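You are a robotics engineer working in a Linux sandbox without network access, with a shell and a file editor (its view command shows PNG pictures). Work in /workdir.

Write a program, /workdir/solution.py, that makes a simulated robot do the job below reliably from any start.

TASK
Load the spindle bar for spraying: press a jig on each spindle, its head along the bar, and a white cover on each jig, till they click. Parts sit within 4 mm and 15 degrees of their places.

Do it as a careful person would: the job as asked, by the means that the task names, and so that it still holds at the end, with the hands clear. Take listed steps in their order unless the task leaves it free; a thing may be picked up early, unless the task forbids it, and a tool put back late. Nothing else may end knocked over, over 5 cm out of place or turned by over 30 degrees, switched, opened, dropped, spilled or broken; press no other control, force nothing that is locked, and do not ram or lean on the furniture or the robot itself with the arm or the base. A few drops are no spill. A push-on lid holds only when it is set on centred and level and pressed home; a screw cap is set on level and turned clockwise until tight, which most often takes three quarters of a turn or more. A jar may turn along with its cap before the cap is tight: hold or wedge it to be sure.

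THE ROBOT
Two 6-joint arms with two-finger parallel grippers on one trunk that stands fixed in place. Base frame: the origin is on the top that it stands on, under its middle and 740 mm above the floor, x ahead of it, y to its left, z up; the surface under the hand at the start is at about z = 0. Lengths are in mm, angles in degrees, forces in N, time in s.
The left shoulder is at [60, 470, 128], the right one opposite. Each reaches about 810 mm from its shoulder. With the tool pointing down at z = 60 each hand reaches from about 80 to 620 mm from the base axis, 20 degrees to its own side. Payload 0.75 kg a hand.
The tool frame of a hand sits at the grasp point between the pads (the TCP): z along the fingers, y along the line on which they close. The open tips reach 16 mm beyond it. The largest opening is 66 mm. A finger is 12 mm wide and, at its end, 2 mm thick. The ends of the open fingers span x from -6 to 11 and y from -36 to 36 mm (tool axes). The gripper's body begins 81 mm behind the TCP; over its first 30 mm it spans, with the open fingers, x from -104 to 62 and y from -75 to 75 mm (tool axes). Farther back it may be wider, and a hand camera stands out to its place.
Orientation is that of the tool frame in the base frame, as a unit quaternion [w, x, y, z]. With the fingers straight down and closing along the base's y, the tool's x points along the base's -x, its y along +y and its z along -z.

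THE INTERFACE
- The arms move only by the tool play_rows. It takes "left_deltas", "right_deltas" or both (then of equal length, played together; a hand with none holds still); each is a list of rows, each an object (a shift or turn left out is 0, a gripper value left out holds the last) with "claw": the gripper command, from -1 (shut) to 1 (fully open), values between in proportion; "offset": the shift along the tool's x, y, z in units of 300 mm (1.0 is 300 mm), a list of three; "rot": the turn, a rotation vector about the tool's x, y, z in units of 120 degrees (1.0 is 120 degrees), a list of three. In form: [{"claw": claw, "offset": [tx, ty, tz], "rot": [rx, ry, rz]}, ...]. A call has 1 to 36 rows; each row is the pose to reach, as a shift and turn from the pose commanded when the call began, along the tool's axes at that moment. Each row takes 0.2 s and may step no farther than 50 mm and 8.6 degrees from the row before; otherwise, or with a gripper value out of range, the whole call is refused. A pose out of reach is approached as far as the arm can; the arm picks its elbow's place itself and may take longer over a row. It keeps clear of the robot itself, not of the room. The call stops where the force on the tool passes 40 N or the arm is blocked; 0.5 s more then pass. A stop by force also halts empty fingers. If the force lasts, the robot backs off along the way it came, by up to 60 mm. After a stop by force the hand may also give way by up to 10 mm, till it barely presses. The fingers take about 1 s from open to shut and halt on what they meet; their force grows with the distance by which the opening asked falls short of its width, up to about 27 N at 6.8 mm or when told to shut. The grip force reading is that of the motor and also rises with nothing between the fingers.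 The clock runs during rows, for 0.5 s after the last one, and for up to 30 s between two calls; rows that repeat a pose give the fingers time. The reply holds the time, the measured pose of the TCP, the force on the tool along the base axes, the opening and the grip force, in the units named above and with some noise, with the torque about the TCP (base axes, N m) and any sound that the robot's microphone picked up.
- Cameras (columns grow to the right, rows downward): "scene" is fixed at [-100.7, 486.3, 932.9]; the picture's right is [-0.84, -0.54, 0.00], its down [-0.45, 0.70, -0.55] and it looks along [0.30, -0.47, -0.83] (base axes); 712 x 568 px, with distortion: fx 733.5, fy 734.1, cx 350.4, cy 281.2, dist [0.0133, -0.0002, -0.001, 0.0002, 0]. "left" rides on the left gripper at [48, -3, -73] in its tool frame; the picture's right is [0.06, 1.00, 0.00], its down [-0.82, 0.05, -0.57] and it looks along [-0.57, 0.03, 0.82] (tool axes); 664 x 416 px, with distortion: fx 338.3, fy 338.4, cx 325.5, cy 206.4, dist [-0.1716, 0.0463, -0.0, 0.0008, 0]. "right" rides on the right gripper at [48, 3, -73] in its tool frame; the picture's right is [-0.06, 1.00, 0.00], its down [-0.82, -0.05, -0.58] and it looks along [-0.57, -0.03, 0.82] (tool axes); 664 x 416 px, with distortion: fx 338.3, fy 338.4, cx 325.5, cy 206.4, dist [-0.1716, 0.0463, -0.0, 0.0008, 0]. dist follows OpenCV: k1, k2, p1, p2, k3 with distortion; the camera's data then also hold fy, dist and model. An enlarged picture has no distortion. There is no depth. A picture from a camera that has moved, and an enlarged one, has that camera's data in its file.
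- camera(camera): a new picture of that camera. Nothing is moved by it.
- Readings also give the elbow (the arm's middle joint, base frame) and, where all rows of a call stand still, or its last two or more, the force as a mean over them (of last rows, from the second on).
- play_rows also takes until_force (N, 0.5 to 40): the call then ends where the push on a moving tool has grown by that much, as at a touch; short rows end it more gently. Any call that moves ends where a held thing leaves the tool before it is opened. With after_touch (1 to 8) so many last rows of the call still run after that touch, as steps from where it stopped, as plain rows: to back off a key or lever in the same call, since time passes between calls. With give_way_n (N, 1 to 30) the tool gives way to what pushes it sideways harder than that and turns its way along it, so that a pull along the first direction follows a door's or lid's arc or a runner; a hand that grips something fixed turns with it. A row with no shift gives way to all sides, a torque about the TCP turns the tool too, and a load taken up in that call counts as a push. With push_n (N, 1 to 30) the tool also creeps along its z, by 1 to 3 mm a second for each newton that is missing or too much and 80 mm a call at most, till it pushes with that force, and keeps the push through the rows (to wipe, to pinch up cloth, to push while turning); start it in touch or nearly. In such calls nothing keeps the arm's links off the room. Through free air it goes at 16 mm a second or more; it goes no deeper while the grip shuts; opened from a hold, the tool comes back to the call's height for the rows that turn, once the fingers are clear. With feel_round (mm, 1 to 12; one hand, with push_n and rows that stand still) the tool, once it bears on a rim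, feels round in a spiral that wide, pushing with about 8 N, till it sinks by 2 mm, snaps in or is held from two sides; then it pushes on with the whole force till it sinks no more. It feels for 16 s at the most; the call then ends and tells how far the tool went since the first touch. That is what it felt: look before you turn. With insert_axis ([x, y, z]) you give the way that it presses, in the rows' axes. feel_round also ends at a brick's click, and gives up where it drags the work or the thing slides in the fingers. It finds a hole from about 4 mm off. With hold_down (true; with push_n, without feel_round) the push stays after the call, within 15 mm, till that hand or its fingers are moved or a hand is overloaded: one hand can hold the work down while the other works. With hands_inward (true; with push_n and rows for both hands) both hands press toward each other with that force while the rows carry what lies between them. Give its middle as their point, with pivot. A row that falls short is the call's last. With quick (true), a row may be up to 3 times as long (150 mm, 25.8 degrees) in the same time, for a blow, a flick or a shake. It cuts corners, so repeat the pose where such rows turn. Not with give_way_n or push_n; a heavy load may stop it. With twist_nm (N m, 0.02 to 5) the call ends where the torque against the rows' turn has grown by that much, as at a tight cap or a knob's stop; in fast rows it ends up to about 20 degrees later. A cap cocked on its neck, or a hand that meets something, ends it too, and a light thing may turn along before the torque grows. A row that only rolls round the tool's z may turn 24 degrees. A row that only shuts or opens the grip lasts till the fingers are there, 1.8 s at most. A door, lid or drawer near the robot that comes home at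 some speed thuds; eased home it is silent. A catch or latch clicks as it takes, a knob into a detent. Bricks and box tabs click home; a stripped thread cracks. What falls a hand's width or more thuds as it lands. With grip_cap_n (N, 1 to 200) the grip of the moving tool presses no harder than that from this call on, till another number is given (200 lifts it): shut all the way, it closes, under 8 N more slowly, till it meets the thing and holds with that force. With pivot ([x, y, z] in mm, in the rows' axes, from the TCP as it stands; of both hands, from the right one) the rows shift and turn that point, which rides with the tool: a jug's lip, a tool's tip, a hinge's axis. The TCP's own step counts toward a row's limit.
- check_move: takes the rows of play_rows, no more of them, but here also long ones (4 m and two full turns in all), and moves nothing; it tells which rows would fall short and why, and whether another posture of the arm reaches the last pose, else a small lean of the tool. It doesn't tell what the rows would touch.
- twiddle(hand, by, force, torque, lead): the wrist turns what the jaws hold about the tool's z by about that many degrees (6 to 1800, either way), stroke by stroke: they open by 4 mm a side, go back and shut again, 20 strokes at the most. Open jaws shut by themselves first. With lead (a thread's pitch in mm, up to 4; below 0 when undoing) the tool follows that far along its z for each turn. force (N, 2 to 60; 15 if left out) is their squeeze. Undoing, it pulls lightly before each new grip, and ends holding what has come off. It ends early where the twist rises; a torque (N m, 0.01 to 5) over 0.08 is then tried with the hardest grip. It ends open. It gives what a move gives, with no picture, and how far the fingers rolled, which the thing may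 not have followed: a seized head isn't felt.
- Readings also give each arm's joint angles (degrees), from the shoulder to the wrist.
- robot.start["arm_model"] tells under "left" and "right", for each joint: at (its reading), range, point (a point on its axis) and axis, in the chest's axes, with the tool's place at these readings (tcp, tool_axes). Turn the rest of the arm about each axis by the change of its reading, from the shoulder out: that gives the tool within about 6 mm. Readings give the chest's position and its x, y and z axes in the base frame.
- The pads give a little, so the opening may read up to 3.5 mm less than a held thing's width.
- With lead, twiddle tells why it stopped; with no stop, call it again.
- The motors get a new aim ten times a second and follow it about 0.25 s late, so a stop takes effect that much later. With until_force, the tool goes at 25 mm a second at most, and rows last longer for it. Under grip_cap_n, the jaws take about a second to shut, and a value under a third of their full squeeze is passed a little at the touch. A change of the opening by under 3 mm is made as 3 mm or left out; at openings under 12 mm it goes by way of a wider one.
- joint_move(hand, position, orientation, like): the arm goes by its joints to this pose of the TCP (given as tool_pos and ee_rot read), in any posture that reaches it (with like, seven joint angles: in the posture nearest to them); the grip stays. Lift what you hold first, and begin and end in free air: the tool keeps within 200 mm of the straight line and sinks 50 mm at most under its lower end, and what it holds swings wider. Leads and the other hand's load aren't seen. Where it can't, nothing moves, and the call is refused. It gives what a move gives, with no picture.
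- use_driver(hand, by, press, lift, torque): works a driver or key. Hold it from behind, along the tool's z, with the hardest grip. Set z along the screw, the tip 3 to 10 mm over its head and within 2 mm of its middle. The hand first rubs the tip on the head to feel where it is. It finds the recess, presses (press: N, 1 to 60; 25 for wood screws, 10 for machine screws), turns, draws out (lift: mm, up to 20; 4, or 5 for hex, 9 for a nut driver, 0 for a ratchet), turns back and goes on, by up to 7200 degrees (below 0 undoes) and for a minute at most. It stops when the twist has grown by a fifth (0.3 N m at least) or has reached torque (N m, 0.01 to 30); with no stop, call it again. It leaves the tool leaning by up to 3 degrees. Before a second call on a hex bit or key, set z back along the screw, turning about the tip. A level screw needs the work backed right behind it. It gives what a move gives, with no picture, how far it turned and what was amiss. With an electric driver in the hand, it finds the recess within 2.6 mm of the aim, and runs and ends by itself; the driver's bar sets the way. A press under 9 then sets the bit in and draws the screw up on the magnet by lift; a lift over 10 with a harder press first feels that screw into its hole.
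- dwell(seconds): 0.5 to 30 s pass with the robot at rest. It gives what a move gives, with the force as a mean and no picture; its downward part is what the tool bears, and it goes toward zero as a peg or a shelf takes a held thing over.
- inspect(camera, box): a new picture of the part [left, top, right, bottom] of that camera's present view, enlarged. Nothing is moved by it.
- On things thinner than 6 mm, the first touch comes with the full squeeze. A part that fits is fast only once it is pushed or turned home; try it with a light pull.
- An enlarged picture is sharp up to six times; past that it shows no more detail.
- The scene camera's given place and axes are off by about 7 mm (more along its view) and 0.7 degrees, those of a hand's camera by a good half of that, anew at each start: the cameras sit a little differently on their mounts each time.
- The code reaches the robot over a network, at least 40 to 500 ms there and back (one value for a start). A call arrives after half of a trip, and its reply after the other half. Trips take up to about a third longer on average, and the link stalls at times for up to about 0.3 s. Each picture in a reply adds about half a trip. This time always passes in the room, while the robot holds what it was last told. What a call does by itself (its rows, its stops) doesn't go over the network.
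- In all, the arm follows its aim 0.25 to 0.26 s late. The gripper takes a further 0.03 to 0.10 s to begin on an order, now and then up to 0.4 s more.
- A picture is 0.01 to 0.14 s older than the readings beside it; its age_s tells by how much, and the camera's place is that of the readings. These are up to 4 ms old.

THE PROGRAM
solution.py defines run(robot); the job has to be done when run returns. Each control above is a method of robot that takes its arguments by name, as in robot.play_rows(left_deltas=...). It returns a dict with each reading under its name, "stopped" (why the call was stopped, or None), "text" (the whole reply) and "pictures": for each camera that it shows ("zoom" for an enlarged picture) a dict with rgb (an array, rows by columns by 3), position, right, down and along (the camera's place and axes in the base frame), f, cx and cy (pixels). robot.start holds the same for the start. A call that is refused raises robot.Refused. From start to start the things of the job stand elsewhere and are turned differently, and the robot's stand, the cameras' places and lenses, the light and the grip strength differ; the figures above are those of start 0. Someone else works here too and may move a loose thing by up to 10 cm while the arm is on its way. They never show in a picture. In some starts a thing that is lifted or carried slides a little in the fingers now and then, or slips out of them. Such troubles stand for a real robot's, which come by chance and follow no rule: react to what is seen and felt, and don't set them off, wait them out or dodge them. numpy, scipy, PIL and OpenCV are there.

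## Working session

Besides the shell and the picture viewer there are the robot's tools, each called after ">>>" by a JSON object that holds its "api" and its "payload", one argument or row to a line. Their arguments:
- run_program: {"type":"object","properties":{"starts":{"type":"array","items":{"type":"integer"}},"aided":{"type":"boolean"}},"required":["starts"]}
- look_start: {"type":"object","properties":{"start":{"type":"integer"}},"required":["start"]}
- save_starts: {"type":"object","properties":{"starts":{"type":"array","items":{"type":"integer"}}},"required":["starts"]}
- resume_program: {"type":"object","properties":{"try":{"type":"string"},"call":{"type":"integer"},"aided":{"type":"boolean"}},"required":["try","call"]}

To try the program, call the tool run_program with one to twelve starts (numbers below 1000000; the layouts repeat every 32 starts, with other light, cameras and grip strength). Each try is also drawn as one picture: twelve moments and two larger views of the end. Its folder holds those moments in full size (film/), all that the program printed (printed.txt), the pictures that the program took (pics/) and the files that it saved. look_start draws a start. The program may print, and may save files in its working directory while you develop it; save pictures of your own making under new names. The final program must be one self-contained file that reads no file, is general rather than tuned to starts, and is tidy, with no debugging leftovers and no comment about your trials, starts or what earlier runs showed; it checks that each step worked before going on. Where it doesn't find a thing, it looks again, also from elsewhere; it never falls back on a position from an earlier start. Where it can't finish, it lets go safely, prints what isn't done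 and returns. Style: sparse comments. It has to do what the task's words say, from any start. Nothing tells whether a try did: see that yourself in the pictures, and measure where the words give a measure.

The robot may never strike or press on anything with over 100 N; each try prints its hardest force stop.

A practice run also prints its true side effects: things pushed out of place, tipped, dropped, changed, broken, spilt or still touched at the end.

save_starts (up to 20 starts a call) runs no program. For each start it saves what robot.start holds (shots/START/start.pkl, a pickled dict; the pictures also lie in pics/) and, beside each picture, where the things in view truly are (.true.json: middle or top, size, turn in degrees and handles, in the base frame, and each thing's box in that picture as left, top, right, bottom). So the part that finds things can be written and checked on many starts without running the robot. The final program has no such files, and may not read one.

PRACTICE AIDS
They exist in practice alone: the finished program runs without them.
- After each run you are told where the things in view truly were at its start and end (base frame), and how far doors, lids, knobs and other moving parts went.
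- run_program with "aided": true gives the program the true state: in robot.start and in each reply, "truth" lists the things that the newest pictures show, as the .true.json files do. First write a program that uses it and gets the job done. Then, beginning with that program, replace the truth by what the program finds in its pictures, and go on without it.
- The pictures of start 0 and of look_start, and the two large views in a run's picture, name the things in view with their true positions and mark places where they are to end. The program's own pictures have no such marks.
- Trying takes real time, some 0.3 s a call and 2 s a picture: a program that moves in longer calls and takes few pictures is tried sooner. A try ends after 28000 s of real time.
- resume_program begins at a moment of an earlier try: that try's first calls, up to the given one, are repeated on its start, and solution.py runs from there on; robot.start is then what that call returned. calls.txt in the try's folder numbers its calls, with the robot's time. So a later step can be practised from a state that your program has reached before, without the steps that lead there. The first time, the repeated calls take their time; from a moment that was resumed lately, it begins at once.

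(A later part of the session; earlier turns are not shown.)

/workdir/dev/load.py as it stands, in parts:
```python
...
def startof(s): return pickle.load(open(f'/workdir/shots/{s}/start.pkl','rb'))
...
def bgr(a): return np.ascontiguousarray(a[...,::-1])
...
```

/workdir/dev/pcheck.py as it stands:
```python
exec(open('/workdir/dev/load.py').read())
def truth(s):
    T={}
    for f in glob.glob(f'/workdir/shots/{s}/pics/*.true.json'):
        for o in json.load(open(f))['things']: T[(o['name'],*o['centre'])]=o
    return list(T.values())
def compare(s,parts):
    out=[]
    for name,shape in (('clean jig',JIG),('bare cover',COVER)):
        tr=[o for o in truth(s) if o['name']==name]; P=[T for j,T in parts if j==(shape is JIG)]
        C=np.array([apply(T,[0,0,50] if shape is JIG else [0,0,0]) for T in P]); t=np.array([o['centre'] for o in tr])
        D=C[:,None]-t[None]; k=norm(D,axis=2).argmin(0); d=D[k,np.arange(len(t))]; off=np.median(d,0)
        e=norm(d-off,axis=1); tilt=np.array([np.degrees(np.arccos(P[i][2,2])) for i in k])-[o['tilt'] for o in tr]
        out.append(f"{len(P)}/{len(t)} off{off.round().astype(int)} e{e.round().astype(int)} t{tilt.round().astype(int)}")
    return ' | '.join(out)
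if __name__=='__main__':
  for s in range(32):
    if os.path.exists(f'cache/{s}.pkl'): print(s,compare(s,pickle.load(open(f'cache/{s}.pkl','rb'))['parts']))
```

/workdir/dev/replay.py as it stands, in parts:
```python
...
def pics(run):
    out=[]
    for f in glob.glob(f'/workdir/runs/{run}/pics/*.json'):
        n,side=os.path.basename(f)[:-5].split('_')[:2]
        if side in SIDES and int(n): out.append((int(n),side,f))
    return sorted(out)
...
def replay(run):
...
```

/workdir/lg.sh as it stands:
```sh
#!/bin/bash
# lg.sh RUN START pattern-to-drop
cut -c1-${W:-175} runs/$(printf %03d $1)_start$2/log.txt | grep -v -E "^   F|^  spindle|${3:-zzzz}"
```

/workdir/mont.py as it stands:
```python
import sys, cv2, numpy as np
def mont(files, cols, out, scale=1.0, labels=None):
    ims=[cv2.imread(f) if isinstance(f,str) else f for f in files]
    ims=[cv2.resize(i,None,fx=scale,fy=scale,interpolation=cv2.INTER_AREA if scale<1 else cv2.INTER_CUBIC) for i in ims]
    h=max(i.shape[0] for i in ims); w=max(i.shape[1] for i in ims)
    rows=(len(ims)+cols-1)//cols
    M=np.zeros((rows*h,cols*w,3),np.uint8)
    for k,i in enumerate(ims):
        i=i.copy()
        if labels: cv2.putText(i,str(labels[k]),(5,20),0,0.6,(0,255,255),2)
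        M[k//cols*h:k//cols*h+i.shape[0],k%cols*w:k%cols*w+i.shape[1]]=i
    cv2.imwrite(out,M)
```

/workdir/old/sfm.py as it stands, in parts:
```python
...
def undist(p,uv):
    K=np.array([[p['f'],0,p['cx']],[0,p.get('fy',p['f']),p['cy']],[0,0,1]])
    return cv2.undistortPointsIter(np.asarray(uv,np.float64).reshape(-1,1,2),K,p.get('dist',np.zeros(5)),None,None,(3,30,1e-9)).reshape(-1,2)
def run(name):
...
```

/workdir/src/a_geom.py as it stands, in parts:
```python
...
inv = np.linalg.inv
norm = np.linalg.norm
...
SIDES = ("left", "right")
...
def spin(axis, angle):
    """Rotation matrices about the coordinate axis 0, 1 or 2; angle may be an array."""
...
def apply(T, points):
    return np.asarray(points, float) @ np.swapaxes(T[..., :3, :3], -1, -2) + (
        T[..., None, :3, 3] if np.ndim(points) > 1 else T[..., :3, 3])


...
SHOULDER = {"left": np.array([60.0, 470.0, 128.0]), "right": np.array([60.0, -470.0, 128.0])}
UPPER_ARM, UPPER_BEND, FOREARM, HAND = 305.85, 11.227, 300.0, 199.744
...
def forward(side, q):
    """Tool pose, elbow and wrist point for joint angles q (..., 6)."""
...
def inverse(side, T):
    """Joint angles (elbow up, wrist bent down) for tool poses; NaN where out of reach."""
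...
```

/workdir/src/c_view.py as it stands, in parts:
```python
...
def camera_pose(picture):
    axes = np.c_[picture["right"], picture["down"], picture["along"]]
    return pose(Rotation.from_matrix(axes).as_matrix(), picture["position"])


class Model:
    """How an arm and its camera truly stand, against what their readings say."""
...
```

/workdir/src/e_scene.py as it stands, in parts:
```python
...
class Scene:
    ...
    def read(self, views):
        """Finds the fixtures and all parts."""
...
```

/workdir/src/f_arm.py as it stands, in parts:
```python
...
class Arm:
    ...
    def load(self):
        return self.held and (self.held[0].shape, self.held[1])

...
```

```bash
cd /workdir && ls runs/019_start22/pics | tail -5; ls runs/019_start22/pics | grep -E "^0?9(1[0-9]|2[0-9])"; cat dev/replay.py; python - <<'E'
import json,glob
f=sorted(glob.glob('runs/019_start22/pics/*.json'))
print(f[:6]); print(open(f[10]).read())
E
```

```text
992_left.png
995_left.json
995_left.png
997_left.json
997_left.png
912_right.json
912_right.png
919_right.json
919_right.png
921_right.json
921_right.png
928_left.json
928_left.png
exec(open('/workdir/dev/load.py').read())
from PIL import Image
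def pics(run):
    out=[]
    for f in glob.glob(f'/workdir/runs/{run}/pics/*.json'):
        n,side=os.path.basename(f)[:-5].split('_')[:2]
        if side in SIDES and int(n): out.append((int(n),side,f))
    return sorted(out)
def loadpic(f):
    p=json.load(open(f)); p['rgb']=np.array(Image.open(f[:-5]+'.png').convert('RGB')); return p
def groups(run):
    P=pics(run); G=[[P[0]]]
    for a,b in zip(P,P[1:]):
        if b[0]-a[0]<=3 or (b[0]-a[0]<=5 and len(G[-1])>8): G[-1].append(b)
        else: G.append([b])
    return [g for g in G if len(g)>15]
def surveys(run):
    P=pics(run); out=[]; k=1
    while k<len(P):
        if P[k][1]=='right' and P[k-1][1]=='left' and k>=11 and all(p[1]=='left' for p in P[k-11:k]) and all(p[1]=='right' for p in P[k:k+11]) and P[k+10][0]-P[k-11][0]<75:
            out.append([p for p in P[max(0,k-13):k] if p[1]=='left']+[p for p in P[k:k+13] if p[1]=='right']); k+=12
        k+=1
    return out
def replay(run):
    s=int(run.split('start')[1]); start=startof(s) if os.path.exists(f'/workdir/shots/{s}') else None
    if start is None:
        start=dict(startof(s%32)); start['pictures']={x:loadpic(f'/workdir/runs/{run}/pics/000_{x}.json') for x in SIDES}
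    models={x:Model(x,start) for x in SIDES}; S=surveys(run)
    mk=lambda L:[View(loadpic(f),models[x],66.) for n,x,f in L]
    f=f'/tmp/rep_{run}.pkl'; sc=Scene()
    if not os.path.exists(f):
        v0=mk(S[0]); calibrate(list(models.values()),v0); sc.read(v0); level=sc.level()
        pickle.dump((level,[m.errors for m in models.values()],(sc.bar,sc.rack,sc.tray,sc.leaflet)),open(f,'wb'))
    level,errors,(sc.bar,sc.rack,sc.tray,sc.leaflet)=pickle.load(open(f,'rb')); sc.parts=[]
    for m,e in zip(models.values(),errors): m.level=level; m.set_errors(e)
    return sc,S,mk
log=lambda *a:None
diff=lambda A,B:np.r_[(inv(A)@B)[:3,3],rotvec((inv(A)@B)[:3,:3])]
['runs/019_start22/pics/000_left.json', 'runs/019_start22/pics/000_right.json', 'runs/019_start22/pics/000_scene.json', 'runs/019_start22/pics/009_left.json', 'runs/019_start22/pics/012_left.json', 'runs/019_start22/pics/014_left.json']
{"position": [250.9, -43.9, 294.8], "right": [-0.3791, 0.8584, -0.3455], "down": [0.1448, 0.4238, 0.8941], "along": [0.9139, 0.2889, -0.285], "f": 338.3, "cx": 325.5, "cy": 206.4, "fy": 338.4, "dist": [-0.1716, 0.0463, -0.0, 0.0008, 0], "model": "radial", "age_s": 0.04}
```

```bash
cd /workdir && cat dev/load.py; cat > /tmp/q.py <<'E'
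exec(open('/workdir/dev/replay.py').read())
run='019_start22'
start=startof(22); models={x:Model(x,start) for x in SIDES}
P=pics(run); print(len(P), P[-1][0])
calls=[l.split() for l in open(f'/workdir/runs/{run}/calls.txt')]
cams=[c for c in calls if c[-1]=='camera']; print(len(cams))
for c,(n,side,f) in zip(cams,P):
    if 1580<float(c[1])<1690 or 2400<float(c[1])<2440 or 3840<float(c[1])<3880:
        p=json.load(open(f)); q=inverse(side,camera_pose(p)@inv(models[side].given_mount)); T,e,w=forward(side,q)
        print(c[0],c[1],n,side,q.round(),e.round(),w.round())
E
python /tmp/q.py
```

```text
import pickle,time,sys,glob,json,os
for _f in sorted(glob.glob('/workdir/src/[a-y]_*.py')): exec(compile(open(_f).read(),_f,'exec'))
np.set_printoptions(precision=2,suppress=True,linewidth=200)
sys.path.insert(0,'/workdir')
from mont import mont
def startof(s): return pickle.load(open(f'/workdir/shots/{s}/start.pkl','rb'))
def survey(path):
    start,log=pickle.load(open(path+'/log.pkl','rb'))
    models={s:Model(s,start) for s in SIDES}
    views=[View(p,models[s],o) for s,p,o,t in log]
    return start,log,models,views
def bgr(a): return np.ascontiguousarray(a[...,::-1])
def surveyed(s):
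    path=sorted(glob.glob(f'/workdir/runs/00[89]_start{s}')+glob.glob(f'/workdir/runs/01[67]_start{s}'))[-1]
    start,log,models,views=survey(path)
    if os.path.exists(path+'/cal.pkl'):
        for m,e in zip(models.values(),pickle.load(open(path+'/cal.pkl','rb'))): m.set_errors(e)
        for v in views: v.locate()
    else:
        n=calibrate(list(models.values()),views); print(s,'calibrated',n)
        pickle.dump([m.errors for m in models.values()],open(path+'/cal.pkl','wb'))
    truth={}
    for *_,t in log:
        for o in t or []: truth[(o['name'],*np.round(o['centre']))]=o
    return models,views,list(truth.values())
STARTS=[0,1,2,5,7,8,13,14,20,25,27]
def overlay(shape,T,view,rad=None,size=300,others=(),plainim=False):
    c=view.project(apply(T,shape.centre)); d=norm(view.eye-apply(T,shape.centre)); r=(rad or shape.radius*1.1)*view.model.f/d; k=size/(2*r)
    M=np.array([[k,0,size/2-k*c[0]],[0,k,size/2-k*c[1]]])
    im=cv2.warpAffine(bgr(view.rgb),M,(size,size),flags=cv2.INTER_CUBIC)
    if plainim: return im
    for sh,TT in [(shape,T),*others]:
        at,n,al,outer=outline(sh,TT,view,600)
        for p,o in zip(view.project(at)@M[:,:2].T+M[:,2],outer): cv2.circle(im,(int(p[0]*16),int(p[1]*16)),10,(0,255,255) if o else (255,255,0),-1,cv2.LINE_AA,4)
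    return im
def volume(s,views):
    f=f'/tmp/vol{s}.pkl'
    if os.path.exists(f): return pickle.load(open(f,'rb'))
    V=Volume(views,WORK_LOW,WORK_HIGH); pickle.dump(V,open(f,'wb')); return V
import types
def zoomviews(path='/workdir/runs/006_start2',s=2):
    models,_,truth=surveyed(s); out={}
    L=[e for e in pickle.load(open(path+'/log.pkl','rb')) if e[0]=='pic']
    for k,e in enumerate(L):
        if e[2] is None: 
            base=View(e[3],models[e[1]],66.); continue
        p=e[3]; v=View.__new__(View); v.rgb=p['rgb']
        v.pose=base.pose@inv(camera_pose(L[k-1][3]))@camera_pose(p); v.eye=v.pose[:3,3]; v.from_base=inv(v.pose)
        v.model=types.SimpleNamespace(f=p['f']*base.model.f/base.model.given_f,centre=np.array([p['cx'],p['cy']]))
        yy,xx=np.mgrid[:v.rgb.shape[0],:v.rgb.shape[1]]
        P=apply(v.pose,np.c_[(np.c_[xx.ravel(),yy.ravel()]-v.model.centre)/v.model.f*100,np.full(xx.size,100)])
        v.free=base.shows(base.project(P)).reshape(xx.shape).astype(np.uint8); out[k]=v
    return out
log=lambda *a:None
diff=lambda A,B:np.r_[(inv(A)@B)[:3,3],rotvec((inv(A)@B)[:3,:3])]
793 2692
793
891 1580.9 951 left [ -70.  -28.  120.   -1.   62. -127.] [ 30. 553. 421.] [133. 271. 410.]
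893 1583.3 953 left [-29.  -8. 107. -51.  62. -89.] [ 73. 463. 433.] [333. 319. 388.]
896 1588.2 956 left [  0. -30. 100.  -0. 100.  -0.] [-38. 470. 418.] [244. 470. 520.]
898 1590.8 958 right [ 13. -31. 115.   5.  92. -43.] [ -42. -494.  415.] [ 248. -425.  447.]
900 1592.7 960 right [  4.  -2.  95.   6.  96. -81.] [ 110. -466.  430.] [ 408. -443.  413.]
902 1595.8 962 right [  13.    9.   67.   16.  110. -141.] [ 161. -447.  416.] [ 444. -382.  491.]
904 1598.0 964 right [  12.  -22.  111.   27.   59. -153.] [   2. -483.  428.] [ 295. -419.  433.]
907 1602.9 968 right [  83.   -3.  106.  -55.   28. -123.] [  66. -425.  430.] [ 101. -136.  359.]
909 1607.0 970 right [  46.   19.   63.    7.   49. -101.] [ 167. -358.  392.] [ 371. -143.  434.]
912 1612.7 973 right [32. -1. 94. 52. 96. -1.] [ 105. -442.  429.] [ 359. -283.  415.]
914 1616.8 975 right [ 70.  38.  45. -33.  79.  98.] [ 140. -253.  328.] [244.  26. 365.]
917 1620.4 978 right [ 71. -25. 108.  24.  74.  69.] [  37. -538.  425.] [ 133. -256.  462.]
925 1632.4 986 left [-15. -25. 114.  -9.  95.  59.] [-12. 489. 425.] [278. 413. 432.]
927 1634.1 988 left [-5. -4. 86. -4. 96. 82.] [ 99. 466. 431.] [395. 440. 470.]
929 1636.6 990 left [ -1.  10.  68. -14. 115. 136.] [172. 468. 413.] [465. 464. 476.]
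931 1639.1 992 left [-14. -25. 117. -24.  62. 162.] [-10. 488. 425.] [280. 414. 414.]
934 1643.6 995 left [-76.  -0. 100.  55.  36. 139.] [ 74. 415. 428.] [147. 128. 378.]
936 1647.5 997 left [-52.  20.  69. -11.  52. 108.] [159. 345. 389.] [344. 109. 393.]
939 1653.4 1000 left [-26.   0.  96. -55.  97.   2.] [116. 442. 428.] [383. 310. 393.]
941 1657.6 1002 left [-81.  37.  46.  35.  88. -87.] [ 98. 244. 331.] [146. -49. 369.]
944 1660.9 1005 left [-74. -25. 109. -20.  79. -62.] [ 40. 540. 425.] [121. 253. 458.]
946 1662.6 1007 left [-70. -24. 127.  -3.  73. -44.] [ 36. 536. 426.] [136. 261. 359.]
948 1665.4 1009 left [ -76.  -29.  125.  -16.   61. -107.] [ 37. 563. 419.] [109. 273. 389.]
950 1668.3 1011 left [-31.  -9. 111. -71.  57. -81.] [ 69. 465. 434.] [319. 311. 373.]
953 1673.6 1014 left [  0. -30. 100.   0. 100.   0.] [-38. 470. 418.] [245. 470. 518.]
955 1676.5 1016 right [ 12. -29. 116.   7.  89. -57.] [ -33. -490.  419.] [ 260. -428.  436.]
957 1678.0 1018 right [ 18.  -4.  86.  13. 105. -65.] [  99. -457.  431.] [ 382. -366.  471.]
959 1680.7 1020 right [  -3.    8.   67.   11.  111. -149.] [ 161. -475.  417.] [ 450. -490.  496.]
961 1682.9 1022 right [   7.  -22.  114.   20.   66. -165.] [   4. -476.  429.] [ 302. -442.  419.]
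964 1687.6 1026 right [  67.   -2.  112.  -66.   31. -132.] [  80. -423.  430.] [ 189. -164.  324.]
1336 2402.1 1404 right [   7.  -24.  106.   24.   62. -143.] [  -5. -478.  427.] [ 291. -440.  463.]
1339 2406.7 1407 right [  71.   -5.  105.  -64.   33. -113.] [  71. -437.  432.] [ 166. -157.  380.]
1341 2409.2 1409 right [  51.   24.   61.   -1.   51. -135.] [ 172. -331.  377.] [359. -98. 399.]
1344 2416.3 1412 right [ 16.   0.  88.  42. 102.  14.] [ 119. -453.  428.] [ 407. -372.  435.]
1346 2419.9 1414 right [ 71.  33.  39. -32.  94.  93.] [ 130. -269.  347.] [224.   0. 441.]
1348 2422.4 1416 right [ 69. -18. 107.  17.  75.  79.] [  46. -506.  431.] [ 153. -225.  436.]
1355 2434.1 1424 left [-17. -28. 116.  -6.  93.  61.] [-24. 496. 421.] [263. 408. 430.]
1357 2435.6 1426 left [-10.  -3.  93.  -5. 108.  78.] [103. 462. 431.] [399. 409. 433.]
1359 2438.9 1428 left [ -1.  10.  68. -21. 116. 164.] [173. 469. 412.] [466. 466. 473.]
2139 3843.1 2216 right [  75.   -2.  101.  -55.   33. -116.] [  73. -421.  430.] [ 151. -135.  384.]
2141 3846.4 2218 right [  49.   17.   65.   -2.   54. -105.] [ 155. -362.  398.] [ 352. -140.  441.]
2144 3852.5 2221 right [17. -2. 90. 59. 91. -5.] [ 108. -455.  430.] [ 395. -369.  440.]
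2146 3856.9 2223 right [ 76.  37.  45. -38.  89.  99.] [ 116. -248.  331.] [189.  40. 373.]
2149 3860.2 2226 right [ 67. -22. 106.  24.  77.  70.] [  37. -525.  428.] [ 153. -250.  463.]
2157 3872.4 2234 left [-12. -32. 114. -14.  99.  73.] [-44. 493. 415.] [247. 429. 457.]
2159 3874.3 2236 left [-3.  1. 94. -9. 95. 83.] [127. 466. 426.] [425. 448. 401.]
2161 3877.2 2238 left [  2.  11.  66.  -4. 115. 157.] [175. 474. 412.] [466. 484. 481.]
2163 3879.4 2240 left [ -1. -25. 116. -18.  66. 155.] [-11. 471. 426.] [289. 468. 419.]
```

```bash
cd /workdir && ls runs/019_start22/film; cat shots/22/pics/*scene.true.json 2>/dev/null | python -c "
import json,sys
d=json.load(sys.stdin)
for o in d if isinstance(d,list) else d.get('things',d): print({k:o[k] for k in o if k in('name','centre','top','size','turn','middle')})" | head -40; ls shots/22 shots/22/pics
```

```text
00_0s.png
01_76s.png
02_210s.png
03_406s.png
04_807s.png
05_1111s.png
06_1687s.png
07_2303s.png
08_2996s.png
09_3502s.png
10_4088s.png
11_4631s.png
{'name': 'clean jig', 'centre': [144.0, 163.0, 8.0], 'size': [66.0, 20.0, 100.0]}
{'name': 'clean jig', 'centre': [415.0, 253.0, 35.0], 'size': [66.0, 20.0, 100.0]}
{'name': 'clean jig', 'centre': [352.0, 370.0, 8.0], 'size': [66.0, 20.0, 100.0]}
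{'name': 'clean jig', 'centre': [419.0, 109.0, 29.0], 'size': [66.0, 20.0, 100.0]}
{'name': 'clean jig', 'centre': [122.0, -126.0, 8.0], 'size': [66.0, 20.0, 100.0]}
{'name': 'clean jig', 'centre': [382.0, -203.0, 8.0], 'size': [66.0, 20.0, 100.0]}
{'name': 'bare cover', 'centre': [251.0, 217.0, 12.0], 'size': [72.0, 25.0, 31.0]}
{'name': 'bare cover', 'centre': [197.0, -11.0, 12.0], 'size': [72.0, 25.0, 31.0]}
{'name': 'bare cover', 'centre': [381.0, -63.0, 12.0], 'size': [72.0, 25.0, 31.0]}
{'name': 'bare cover', 'centre': [295.0, -282.0, 12.0], 'size': [72.0, 25.0, 31.0]}
{'name': 'bare cover', 'centre': [351.0, 38.0, 12.0], 'size': [72.0, 25.0, 31.0]}
{'name': 'bare cover', 'centre': [232.0, 33.0, 12.0], 'size': [72.0, 25.0, 31.0]}
{'name': 'supply blister tray', 'centre': [285.0, -120.0, 8.0], 'size': [177.0, 133.0, 15.0]}
{'name': 'leaflet', 'centre': [572.0, 114.0, 133.0], 'size': [420.0, 193.0, 265.0]}
shots/22:
pics
start.pkl

shots/22/pics:
000_left.json
000_left.png
000_left.true.json
000_right.json
000_right.png
000_right.true.json
000_scene.json
000_scene.png
000_scene.true.json
```

View /workdir/runs/019_start22/film.png

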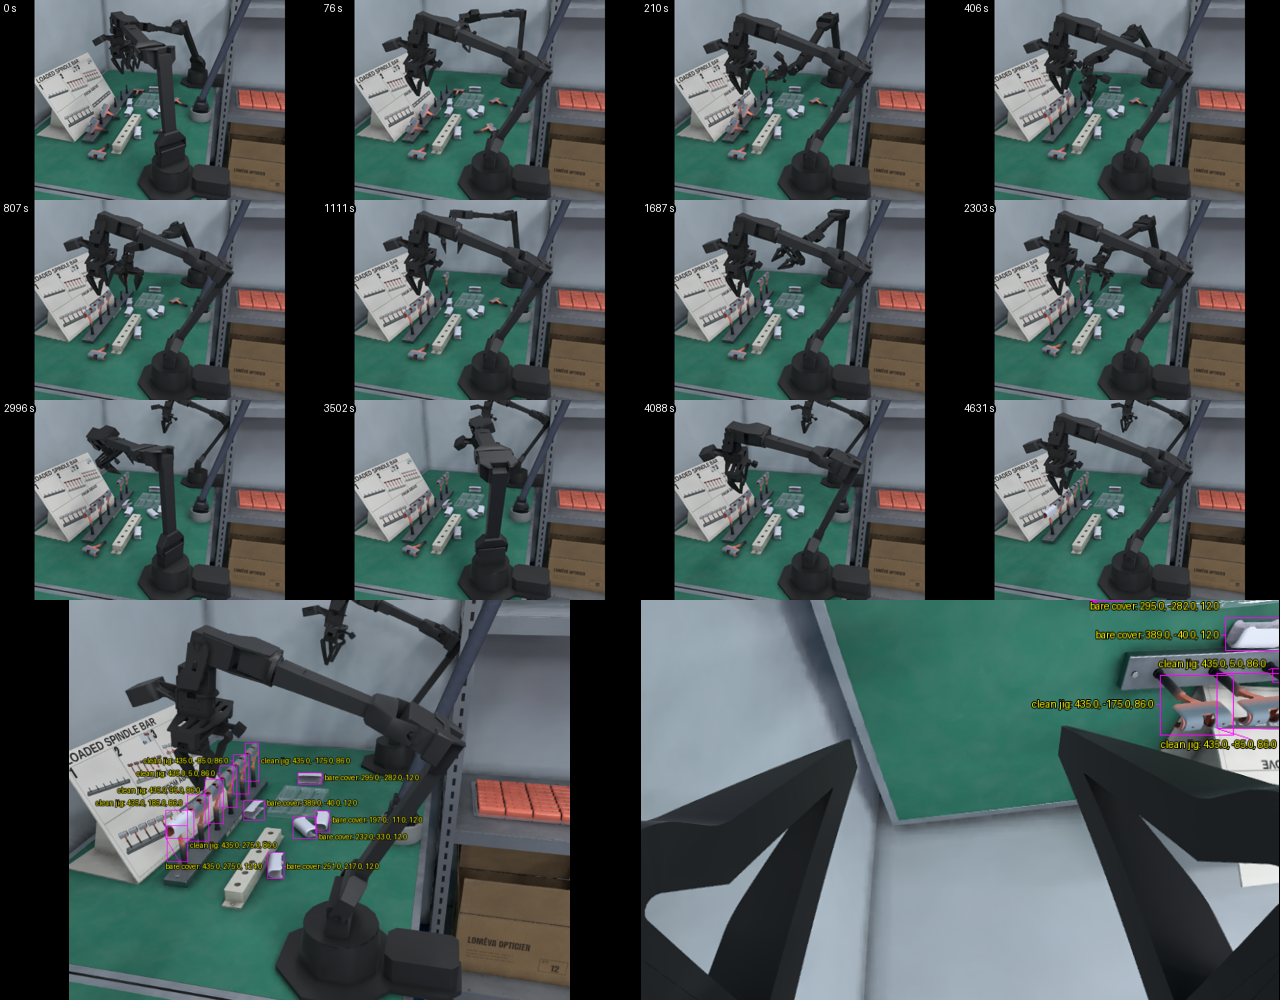

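```bash
cd /workdir && ls shots | tr '\n' ' '; cat dev/topview.py; cat > /tmp/w.py <<'E'
exec(open('/workdir/dev/replay.py').read())
ims=[]
for s in range(32):
    if not os.path.exists(f'/workdir/shots/{s}/start.pkl'): continue
    p=startof(s)['pictures']['scene']; P=camera_pose(p)
    xs,ys=np.meshgrid(np.arange(800,-300,-4.),np.arange(700,-900,-4.),indexing='ij')
    l=apply(inv(P),np.c_[xs.ravel(),ys.ravel(),np.zeros(xs.size)])
    uv=np.c_[p['cx']+p['f']*l[:,0]/l[:,2],p['cy']+p['f']*l[:,1]/l[:,2]].reshape(*xs.shape,2).astype(np.float32)
    im=cv2.remap(bgr(p['rgb']),uv,None,cv2.INTER_LINEAR)
    r,g,b=im[...,2].astype(float),im[...,1].astype(float),im[...,0].astype(float)
    green=((r-g)/(r+g+16)<-0.2)&(g>b)
    green=ndimage.binary_opening(green,np.ones((3,3)))
    right=[ys[i][green[i]].min() if green[i].any() else np.nan for i in range(len(xs))]
    back=[xs[:,j][green[:,j]].min() if green[:,j].any() else np.nan for j in range(xs.shape[1])]
    right=np.array(right); x=xs[:,0]
    print(s,[np.nanmin(right[(x>a)&(x<=a+100)]) for a in (0,100,200,300,400,500)],'back',[np.nanmin(np.array(back)[(ys[0]>a)&(ys[0]<=a+200)]) for a in(-600,-400,-200,0,200)])
    if s in(0,5,22,25): ims.append(im)
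cv2.imwrite('/workdir/v/a.jpg',np.vstack([np.hstack(ims[:2]),np.hstack(ims[2:4])]))
E
python /tmp/w.py 2>/dev/null | sed 's/np.float64//g'
```

```text
0 1 10 11 12 13 14 15 16 17 18 19 2 20 21 22 23 24 25 26 27 28 29 3 30 31 4 5 6 7 8 9 def topview(scene,extra=(),k=1.3,box=(-20,620,-460,520)):
    x0,x1,y0,y1=box; im=np.full((int((x1-x0)*k),int((y1-y0)*k),3),60,np.uint8)
    def dots(P,c):
        for p in P[np.argsort(P[:,2])]:
            u,v=int((y1-p[1])*k),int((x1-p[0])*k)
            cv2.circle(im,(u,v),max(1,int(k)),tuple(int(a*min(1,.5+p[2]/80)) for a in c),-1)
    dots(apply(scene.bar,BAR.points),(200,160,160)); dots(apply(scene.rack,RACK.points),(255,255,255)); dots(apply(scene.tray,TRAY.points),(200,255,200))
    L=apply(scene.leaflet,LEAFLET.points); dots(L[L[:,2]<30],(255,255,255)); dots(STAND,(120,120,120))
    for p in scene.parts: dots(p.points,(0,140,255) if p.shape is JIG else (255,255,255))
    for P in extra: dots(P,(255,0,255))
    return im
0 [(-376.0), (-596.0), (-596.0), (-596.0), (-596.0), (-596.0)] back [(-56.0), (-56.0), (-56.0), (-52.0), (-52.0)]
1 [(-372.0), (-576.0), (-576.0), (-576.0), (-576.0), (-576.0)] back [(-60.0), (-64.0), (-60.0), (-60.0), (-56.0)]
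2 [(-372.0), (-512.0), (-584.0), (-584.0), (-584.0), (-584.0)] back [(-48.0), (-56.0), (-56.0), (-56.0), (-56.0)]
3 [(-384.0), (-644.0), (-644.0), (-644.0), (-644.0), (-596.0)] back [(-112.0), (-112.0), (-112.0), (-112.0), (-108.0)]
4 [(-356.0), (-488.0), (-532.0), (-508.0), (-636.0), (-636.0)] back [(152.0), (40.0), (-92.0), (-88.0), (-56.0)]
5 [(-676.0), (-628.0), (-656.0), (-672.0), (-672.0), (-672.0)] back [(-92.0), (-92.0), (-92.0), (-96.0), (-96.0)]
6 [(-380.0), (-580.0), (-580.0), (-576.0), (-572.0), (-572.0)] back [(-68.0), (-68.0), (-72.0), (-72.0), (-76.0)]
7 [(-372.0), (-512.0), (-512.0), (-376.0), (-584.0), (-592.0)] back [(-56.0), (-56.0), (-56.0), (40.0), (-56.0)]
8 [(-384.0), (-588.0), (-588.0), (-588.0), (-588.0), (-588.0)] back [(-44.0), (-44.0), (-12.0), (-44.0), (-44.0)]
9 [(-220.0), (-328.0), (-432.0), (-432.0), (-292.0), (-280.0)] back [(264.0), (84.0), (40.0), (-48.0), (-48.0)]
10 [(-372.0), (-420.0), (-596.0), (-596.0), (-596.0), (-596.0)] back [(196.0), (-68.0), (-88.0), (-92.0), (-28.0)]
11 [(-396.0), (-652.0), (-652.0), (-656.0), (-656.0), (-656.0)] back [(-40.0), (-92.0), (-92.0), (-92.0), (-40.0)]
12 [(-328.0), (-364.0), (-304.0), (-524.0), (-532.0), (-460.0)] back [(312.0), (-52.0), (-52.0), (-52.0), (-48.0)]
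13 [(-388.0), (-596.0), (-596.0), (-596.0), (-596.0), (-596.0)] back [(-68.0), (-64.0), (-64.0), (-60.0), (-60.0)]
14 [(-616.0), (-624.0), (-628.0), (-636.0), (-636.0), (-636.0)] back [(-28.0), (-88.0), (-88.0), (-84.0), (-84.0)]
15 [(-388.0), (-604.0), (-604.0), (-568.0), (-600.0), (-596.0)] back [(-40.0), (-40.0), (-40.0), (-40.0), (-44.0)]
16 [(-372.0), (-596.0), (-596.0), (-600.0), (-600.0), (-600.0)] back [(-92.0), (-92.0), (-88.0), (-88.0), (-84.0)]
17 [(-532.0), (-536.0), (-536.0), (-540.0), (-540.0), (-308.0)] back [(8.0), (-32.0), (-32.0), (-32.0), (-36.0)]
18 [(-368.0), (-576.0), (-576.0), (-576.0), (-576.0), (-580.0)] back [(144.0), (-48.0), (-48.0), (-48.0), (-48.0)]
19 [(-632.0), (-632.0), (-632.0), (-628.0), (-628.0), (-628.0)] back [(-96.0), (-116.0), (-116.0), (-116.0), (-56.0)]
20 [(-404.0), (-672.0), (-672.0), (-676.0), (-676.0), (-680.0)] back [(-64.0), (-64.0), (-60.0), (-56.0), (-52.0)]
21 [(-384.0), (-448.0), (-448.0), (-384.0), (-400.0), (-400.0)] back [(124.0), (-68.0), (-68.0), (-108.0), (-108.0)]
22 [(-380.0), (-596.0), (-596.0), (-592.0), (-592.0), (-588.0)] back [(-36.0), (-36.0), (-36.0), (-40.0), (-40.0)]
23 [(-380.0), (-544.0), (-536.0), (-524.0), (-508.0), (-492.0)] back [(-60.0), (-64.0), (-64.0), (-68.0), (-68.0)]
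24 [(-396.0), (-636.0), (-636.0), (-636.0), (-636.0), (-636.0)] back [(-124.0), (-124.0), (-120.0), (-120.0), (-116.0)]
25 [(-608.0), (-608.0), (-612.0), (-612.0), (-612.0), (-508.0)] back [(4.0), (-32.0), (-32.0), (-32.0), (-36.0)]
26 [(-324.0), (-212.0), (-392.0), (-420.0), (-448.0), (-472.0)] back [(324.0), (-44.0), (-48.0), (-52.0), (-56.0)]
27 [(-492.0), (-664.0), (-672.0), (-676.0), (-676.0), (-676.0)] back [(-28.0), (-28.0), (-28.0), (-28.0), (-28.0)]
28 [(-308.0), (-428.0), (-476.0), (-428.0), (-348.0), (-332.0)] back [(176.0), (40.0), (40.0), (-52.0), (-52.0)]
29 [(-664.0), (-584.0), (-668.0), (-672.0), (-672.0), (-676.0)] back [(-92.0), (-92.0), (-92.0), (-92.0), (-88.0)]
30 [(-624.0), (-620.0), (-620.0), (-620.0), (-616.0), (-616.0)] back [(4.0), (-40.0), (-40.0), (-48.0), (-48.0)]
31 [(-384.0), (-492.0), (-492.0), (-468.0), (-488.0), (-488.0)] back [(-92.0), (-92.0), (-92.0), (-92.0), (-96.0)]
```

```bash
cd /workdir && ls runs | tr '\n' ' '; grep -l -i "blocked" runs/*/log.txt runs/*/printed.txt 2>/dev/null; cat dev/recache.py
```

```text
003_start25 004_start0 005_start0 005_start2 006_start2 007_start2 008_start0 009_start1 009_start13 009_start14 009_start2 009_start20 009_start25 009_start27 009_start5 009_start7 009_start8 010_start0 011_start0 012_start0 013_start0 014_start0 015_start8 016_start10 016_start11 016_start12 016_start15 016_start16 016_start17 016_start18 016_start3 016_start4 016_start6 016_start9 017_start19 017_start21 017_start22 017_start23 017_start24 017_start26 017_start28 017_start29 017_start30 017_start31 018_start0 018_start2 018_start3 018_start7 019_start1 019_start14 019_start22 019_start25 019_start5 runs/019_start22/log.txt
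runs/019_start25/log.txt
runs/019_start5/log.txt
runs/004_start0/printed.txt
runs/013_start0/printed.txt
runs/019_start22/printed.txt
runs/019_start25/printed.txt
runs/019_start5/printed.txt
exec(open('/workdir/dev/pcheck.py').read().split("if __name__")[0])
for s in map(int,sys.argv[1:]):
    models,views,_=surveyed(s); V=volume(s,views); sc=Scene(); t=time.time(); sc.find_fixtures(V,views); sc.find_loose_parts(V,views); level=sc.level()
    parts=[(p.shape is JIG,p.pose) for p in sc.parts]
    print(s,compare(s,parts),' '.join(f'{p.score:.2f}'[2:] for p in sc.parts),round(time.time()-t),flush=True)
    pickle.dump(dict(key=startof(s)['left_tool_pos'],fix=(sc.bar,sc.rack,sc.tray,sc.leaflet),parts=parts,scores=[p.score for p in sc.parts],level=level,errors={k:m.errors for k,m in models.items()}),open(f'cache/{s}.pkl','wb'))
```

View /workdir/v/a.jpg

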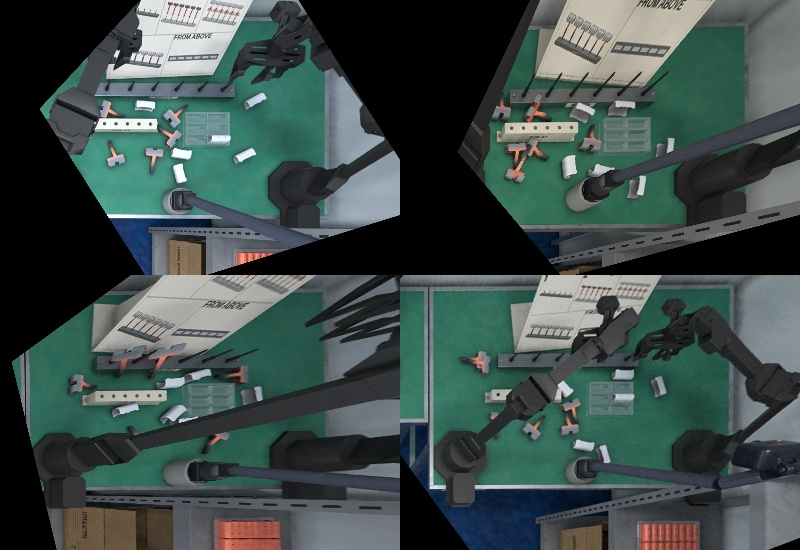

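```bash
cd /workdir && grep -n -i -B2 -A2 "blocked" runs/004_start0/printed.txt runs/013_start0/printed.txt | cut -c1-250 | head -20; cat > /tmp/q2.py <<'E'
exec(open('/workdir/dev/replay.py').read())
def corner(side,q): return SHOULDER[side]+300*(spin(2,q[0])@spin(1,q[1]))[:,2]
for run in sorted(os.listdir('/workdir/runs')):
    if int(run[:3])<8: continue
    s=int(run.split('start')[1]); start=startof(s); models={x:Model(x,start) for x in SIDES}
    C={x:[] for x in SIDES}
    for n,side,f in pics(run):
        p=json.load(open(f)); q=inverse(side,camera_pose(p)@inv(models[side].given_mount)); C[side].append(corner(side,q))
    R,L=np.array(C['right']),np.array(C['left'])
    if len(R) and len(L): print(run,'right: y',np.nanmin(R[:,1]).round(),'x',np.nanmin(R[:,0]).round(),' left: y',np.nanmax(L[:,1]).round(),'x',np.nanmin(L[:,0]).round(), np.isnan(R[:,0]).sum(), np.isnan(L[:,0]).sum())
E
python /tmp/q2.py 2>&1 | tail -50
```

```text
runs/004_start0/printed.txt-61-pic right None {'right': (416, 664, 3)} rt 0.5
runs/004_start0/printed.txt-62-pic right [225, 130, 425, 290] {'zoom': (415, 664, 3)} rt 0.4
runs/004_start0/printed.txt:63:right go [382.9   0.  200.8] err [-296.1 -350.4  -75.4] [  16.     6.9 -151.3] F [-0.2, 0.4, -1.9] stop stopped in row 7 (right hand): the arm was blocked (upper arm on something outside); the commanded pose is now the 
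runs/004_start0/printed.txt-64-pic right None {'right': (416, 664, 3)} rt 0.5
runs/004_start0/printed.txt-65-pic right [150, 60, 500, 360] {'zoom': (415, 664, 3)} rt 0.4
--
runs/013_start0/printed.txt-14-    ~~~~~~~^^^^^^^^^^^^^^^^^^^^^^^^^^^
runs/013_start0/printed.txt-15-  File "solution.py", line 863, in go
runs/013_start0/printed.txt:16:    raise Blocked(stopped)
runs/013_start0/printed.txt:17:<run_path>.Blocked: stopped in row 3 (left hand): the force on the tool passed its limit at 48 N (the readings are from after the stop); the commanded pose is now the measured one
008_start0 right: y -609.0 x -86.0  left: y 610.0 x -88.0 0 0
009_start1 right: y -610.0 x -86.0  left: y 610.0 x -87.0 0 0
009_start13 right: y -608.0 x -87.0  left: y 610.0 x -87.0 0 0
009_start14 right: y -610.0 x -86.0  left: y 611.0 x -88.0 0 0
009_start2 right: y -609.0 x -87.0  left: y 607.0 x -86.0 0 0
009_start20 right: y -611.0 x -88.0  left: y 609.0 x -89.0 0 0
009_start25 right: y -609.0 x -88.0  left: y 609.0 x -88.0 0 0
009_start27 right: y -610.0 x -87.0  left: y 609.0 x -87.0 0 0
009_start5 right: y -609.0 x -88.0  left: y 610.0 x -87.0 0 0
009_start7 right: y -610.0 x -88.0  left: y 609.0 x -88.0 0 0
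009_start8 right: y -611.0 x -87.0  left: y 610.0 x -87.0 0 0
014_start0 right: y -450.0 x 72.0  left: y 473.0 x 22.0 0 0
015_start8 right: y -555.0 x 44.0  left: y 507.0 x 15.0 0 0
016_start10 right: y -614.0 x -90.0  left: y 614.0 x -91.0 0 0
016_start11 right: y -611.0 x -89.0  left: y 614.0 x -90.0 0 0
016_start12 right: y -612.0 x -89.0  left: y 612.0 x -89.0 0 0
016_start15 right: y -615.0 x -90.0  left: y 610.0 x -91.0 0 0
016_start16 right: y -612.0 x -91.0  left: y 612.0 x -90.0 0 0
016_start17 right: y -613.0 x -90.0  left: y 613.0 x -90.0 0 0
016_start18 right: y -613.0 x -89.0  left: y 612.0 x -90.0 0 0
016_start3 right: y -613.0 x -91.0  left: y 614.0 x -90.0 0 0
016_start4 right: y -613.0 x -90.0  left: y 613.0 x -90.0 0 0
016_start6 right: y -611.0 x -89.0  left: y 613.0 x -90.0 0 0
016_start9 right: y -614.0 x -89.0  left: y 615.0 x -91.0 0 0
017_start19 right: y -612.0 x -90.0  left: y 612.0 x -90.0 0 0
017_start21 right: y -612.0 x -90.0  left: y 612.0 x -90.0 0 0
017_start22 right: y -613.0 x -90.0  left: y 614.0 x -89.0 0 0
017_start23 right: y -613.0 x -89.0  left: y 613.0 x -89.0 0 0
017_start24 right: y -613.0 x -89.0  left: y 612.0 x -89.0 0 0
017_start26 right: y -611.0 x -91.0  left: y 613.0 x -90.0 0 0
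017_start28 right: y -612.0 x -91.0  left: y 613.0 x -90.0 0 0
017_start29 right: y -613.0 x -89.0  left: y 613.0 x -89.0 0 0
017_start30 right: y -615.0 x -90.0  left: y 611.0 x -90.0 0 0
017_start31 right: y -613.0 x -91.0  left: y 613.0 x -90.0 0 0
018_start0 right: y -614.0 x -91.0  left: y 614.0 x -91.0 0 0
018_start2 right: y -619.0 x -93.0  left: y 624.0 x -92.0 0 0
018_start3 right: y -614.0 x -92.0  left: y 629.0 x -91.0 0 0
018_start7 right: y -614.0 x -90.0  left: y 611.0 x -91.0 0 0
019_start1 right: y -626.0 x -91.0  left: y 628.0 x -94.0 0 0
019_start14 right: y -622.0 x -91.0  left: y 624.0 x -147.0 0 0
019_start22 right: y -624.0 x -92.0  left: y 622.0 x -96.0 0 0
019_start25 right: y -626.0 x -92.0  left: y 624.0 x -92.0 0 0
019_start5 right: y -628.0 x -131.0  left: y 630.0 x -94.0 0 1
```

```bash
cd /workdir && python - <<'E'
import cv2,numpy as np
ims=[cv2.resize(cv2.imread(f'shots/{s}/pics/000_scene.png'),(534,426)) for s in (17,2,18,6,25,22)]
for i,s in zip(ims,(17,2,18,6,25,22)): cv2.putText(i,str(s),(5,25),0,.8,(0,0,255),2)
cv2.imwrite('v/a.jpg',np.vstack([np.hstack(ims[:3]),np.hstack(ims[3:])]))
E
```

```text
(no output)
```

View /workdir/v/a.jpg

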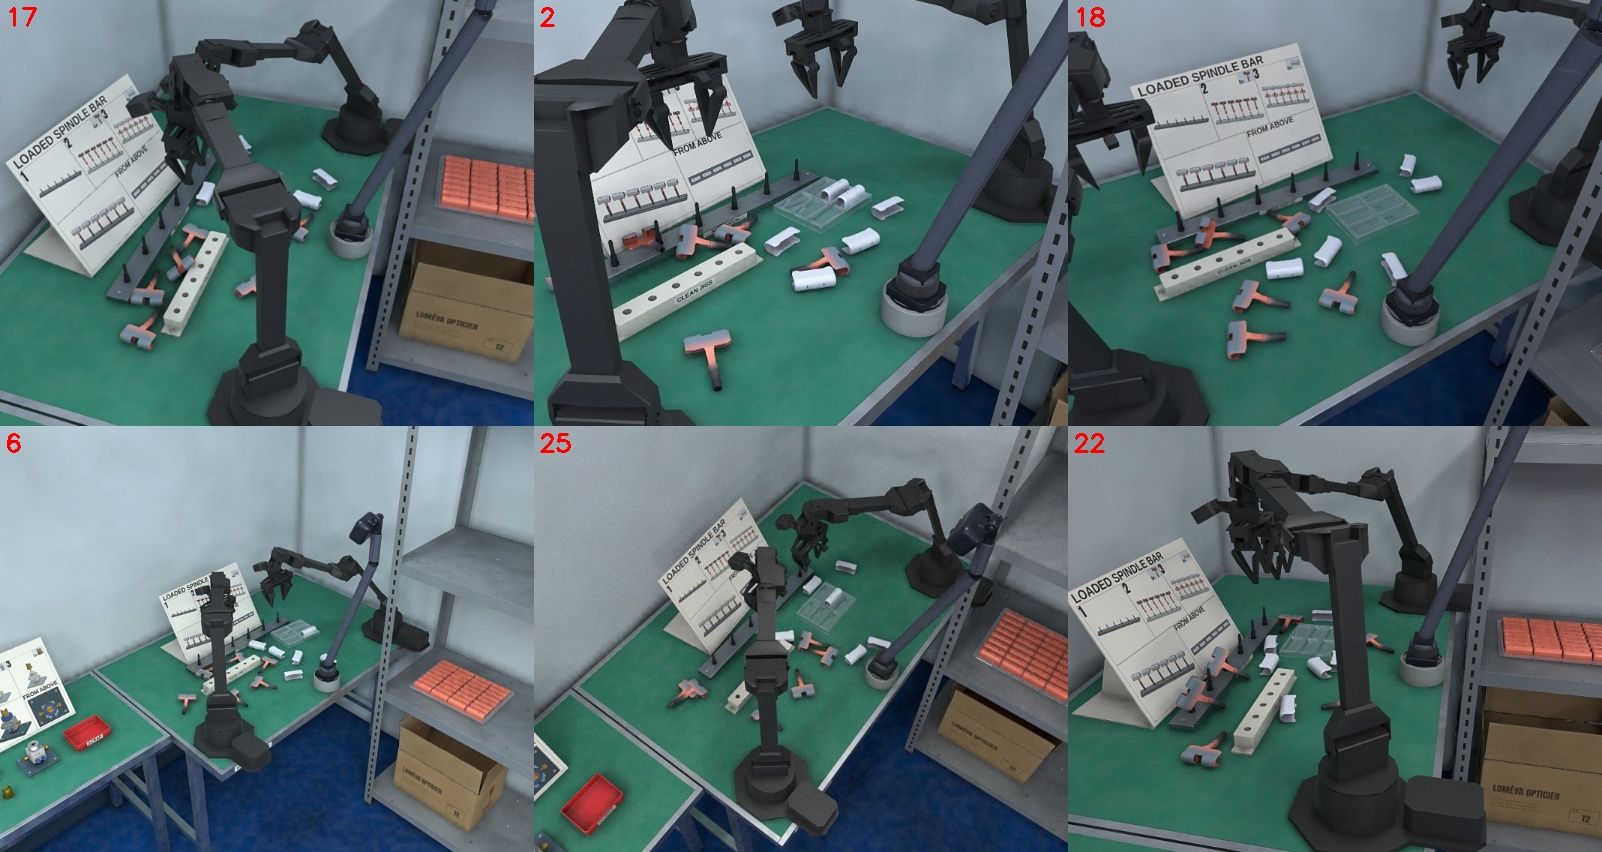

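```bash
cd /workdir && W=200 ./lg.sh 19 5 '^   above|^   in |^   down|^   pushed|^ target' | tail -42; tail -8 runs/019_start5/calls.txt; cat > /tmp/q.py <<'E'
exec(open('/workdir/dev/replay.py').read())
run='019_start5'
start=startof(5); models={x:Model(x,start) for x in SIDES}
for n,side,f in pics(run)[-8:]:
    p=json.load(open(f)); T=camera_pose(p)@inv(models[side].given_mount); q=inverse(side,T); w=T[:3,3]-HAND*T[:3,2]-SHOULDER[side]
    print(n,side,q.round(),norm(w),T[:3,3])
E
python /tmp/q.py
```

```text
[210][211]TROUBLE Lost a cover isn't where it was
SURVEY 25 j40.67 j50.68 j30.61 j20.68 j00.66 j10.67 c50.68 c40.67 c[338, -119, 12]0.84 c[213, -317, 12]0.80 c[133, -231, 12]0.79 c[322, 541, 15]0.43
MOVE right cover [ 213.3 -317.2   12.1] (array([ 320., -360.]), array([ 0. , -0.4,  0.9])) 7.8 tip[ 0  1 -1] a[ 0.   0.9 -0.3] x[ 1. -0.  0.] 44.5 4154.6
 examine 2 [-0.1  0.8  0.4 -0.1  0.4 -0.2] [ 0.3  0.2  0.2 -0.7  0.  -0.3] 0.9
[212][213] grasp [ 0.6  0.6 -0.2 -0.1 -0.2  0.4] [0.3 0.2 1.6] opening 33.6 32.5 [ 0.3  1.5  1.1 -0.3  0.   0.3] [2.4 1.2 4.7]
 in hand [-1.1 -0.1 -0.1 -1.4  0.   0.3] 0.86 0.86 33.6
[214]   !! right [] stopped in row 8 (right hand): the held thing left the tool; the commanded pose is now the measured one 4191.8
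TROUBLE Trouble stopped in row 8 (right hand): the held thing left the tool; the commanded pose is now the measured one
SURVEY 24 j40.69 j50.65 j30.67 j20.61 j00.57 j10.64 c50.65 c40.69 c[338, -119, 12]0.88 c[188, -286, 15]0.81 c[133, -232, 12]0.76 c[302, 539, 27]0.49
MOVE right cover [ 132.6 -231.6   12.1] (array([ 120., -240.]), array([ 0. , -0.4,  0.9])) 10.6 tip[-12   0   0] a[ 0.3  0.9 -0.3] x[ 1.  -0.2  0.1] 44.5 4283.8
 examine 2 [-0.1  1.1  0.4 -0.1  0.6  0.2] [ 0.1  0.4  0.1 -0.4  0.3  1.2] 0.96
[215][216] grasp [ 0.4 -0.3 -0.6 -0.   0.3  0.1] [ 1.2 -0.2  3.5] opening 33.0 32.5 [ 0.2 -0.2  1.2 -0.   0.1  0.2] [ 0.5 -0.5  3. ]
 in hand [-1.2  0.3  1.2 -1.3  0.8  0.3] 0.93 0.93 33.0
[217] in hand [-0.3  0.2 -0.2 -0.5 -0.7 -1.1] 0.86 0.86 33.0
[218] down [ 0.9  0.5  0.4 -0.   0.3 -0.2] [-0.4 -1.   1.8] 1.8 -0.6
MOVE right cover [ 120.  -240.    15.7] 0 1.1 tip[ 0  0 -7] a[ 0.  0. -1.] x[1. 0. 0.] 36.2 4332.6
 examine 2 [ 1.5 -1.5 -1.6  0.   0.  -1.2] [ 0.6 -0.   1.1 -0.1 -1.3 -0. ] 0.89
[219][220] grasp [ 0.2 -0.1 -0.3  0.1 -0.   0.1] [ 0.4  3.6 -0.9] opening 23.5 24.2 [ 0.6  0.  -0.3  0.1  0.1  0.1] [1.1 2.8 0. ]
 in hand [-1.   0.  -0.4 -0.2 -0.3  0. ] 0.83 0.83 23.5
[221] in hand [-0.  -0.   0.2 -0.9  0.2 -0.1] 0.9 0.9 23.5
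[222] in hand [-0.1 -0.1  0.1 -0.7  0.3  0.1] 0.89 0.89 23.5
[223]   above [ 0.3 -0.1 32.6  0.   0.  -0.1] F [5.5 2.8 0.6]
   !! right ['heard: snap'] None 4366.9
 seat True [-0.  -0.4 -0.4 -0.7 -1.3 -0.1] 0.81
[224]MOVE left cover [301.8 539.5  26.7] (array([240., -40.]), array([0., 1., 0.])) 40.4 tip[-11  -3  -1] a[ 0.3 -1.  -0.2] x[1.  0.3 0. ] 43.0 4242.9
 examine 2 [  2.3   6.6   7.1 -52.9  22.4  14.4] [-1.1  1.3 -0.5 -0.1 -2.6 -3.8] 0.25
[225][226]TROUBLE Lost a cover isn't where it was
SURVEY 26 j40.66 j50.61 j30.61 j20.65 j00.68 j10.62 c50.61 c40.66 c00.68 c[137, -155, 12]0.84 c[338, -119, 12]0.82 c[205, 538, 20]0.43
MOVE left cover [205.2 538.1  19.6] 3 6.2 tip[ 0  0 -2] a[ 0.  0. -1.] x[-1.  0. -0.] 36.2 4449.6
 examine 2 [ -4.    0.9 -11.4  35.7  -0.2   1.2] [-0.2 -0.6 -0.2 -5.8  0.  -0. ] 0.46
[227][228]TROUBLE Lost a cover isn't where it was
SURVEY 25 j40.68 j50.68 j30.59 j20.64 j00.67 j10.58 c50.68 c40.68 c00.67 c[137, -154, 12]0.81 c[338, -119, 12]0.75 c[191, 538, 12]0.43
MOVE left cover [191.1 537.8  12.1] (array([320., 400.]), array([ 0. , -0.4,  0.9])) 13.7 tip[0 0 0] a[ 0.3  0.9 -0.3] x[ 1.  -0.2  0.1] 44.5 4563.5
 examine 2 [-2.9  6.4 -1.3 -0.2  0.  -0.1] [ 1.   0.5 -0.1 -1.6 -0.1 -0.6] 0.58
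[229][230]MOVE right cover [ 136.8 -154.4   12.1] (array([ 107. , -102.5]), array([ 0., -1.,  0.])) 14.8 tip[  0 -12  -3] a[-0.  1. -0.] x[1. 0. 0.] 12.0 4609.2
 examine 2 [ 0.   1.2  0.4  0.   0.1 -0.1] [ 0.3 -0.1  0.2  0.1  0.2 -0.2] 0.95
[231][232]  drag [ 0.4 -0.1  5.3] [-2.4 -6.3 22.6]
  drag [11.5 -4.5  3.8] [  1.8 -12.5  16.9]
  drag [ 0.6 -0.7  0.1] [ 0.6 -0.2 -3.6]
MOVE right cover [ 106.8 -102.5   12.1] (array([ 120., -240.]), array([ 0. , -0.4,  0.9])) 10.3 tip[ 0  1 -1] a[ 0.   0.9 -0.3] x[ 1. -0.  0.] 44.5 4654.5
 examine 2 [-7.8  1.1  3.9 -0.1  0.2  0.3] [-0.1 -0.  -0.1  0.  -0.1  0.2] 0.01
[233][234]TROUBLE Lost a cover isn't where it was
2645 4691.1 s play_rows
2646 4691.2 s camera
2647 4695.1 s play_rows
2648 4697.1 s play_rows
2649 4697.1 s camera
2650 4701.4 s play_rows
2651 4701.5 s camera
2652 4702.8 s play_rows
2714 left [ -4. -19. 111.  -4.  89.  66.] 392.3417325919925 [315.85 435.54 225.38]
2716 left [ -3.   8.  77.   2. 108. 112.] 507.6304996574169 [411.69 460.28 249.73]
2718 left [  4.  22.  48. -21. 119. 119.] 574.1732858697135 [479.07 437.71 297.13]
2720 left [ -7. -16. 107. -20.  71. 155.] 406.626095379559 [386.46 366.14 246.76]
2723 left [-60.  -3.  97.  36.  29. 158.] 442.85414808964345 [368.3   57.52 312.96]
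2725 left [-39.  25.  49. -14.  63. 104.] 573.0088885199792 [502.04  55.16 314.53]
2728 left [-23.  11.  87. -57. 114.  -4.] 479.7618113265238 [295.9  204.21 283.27]
2730 left [-75.  nan  nan  nan  nan  nan] 605.4558525770024 [281.28 -42.52 303.69]
```

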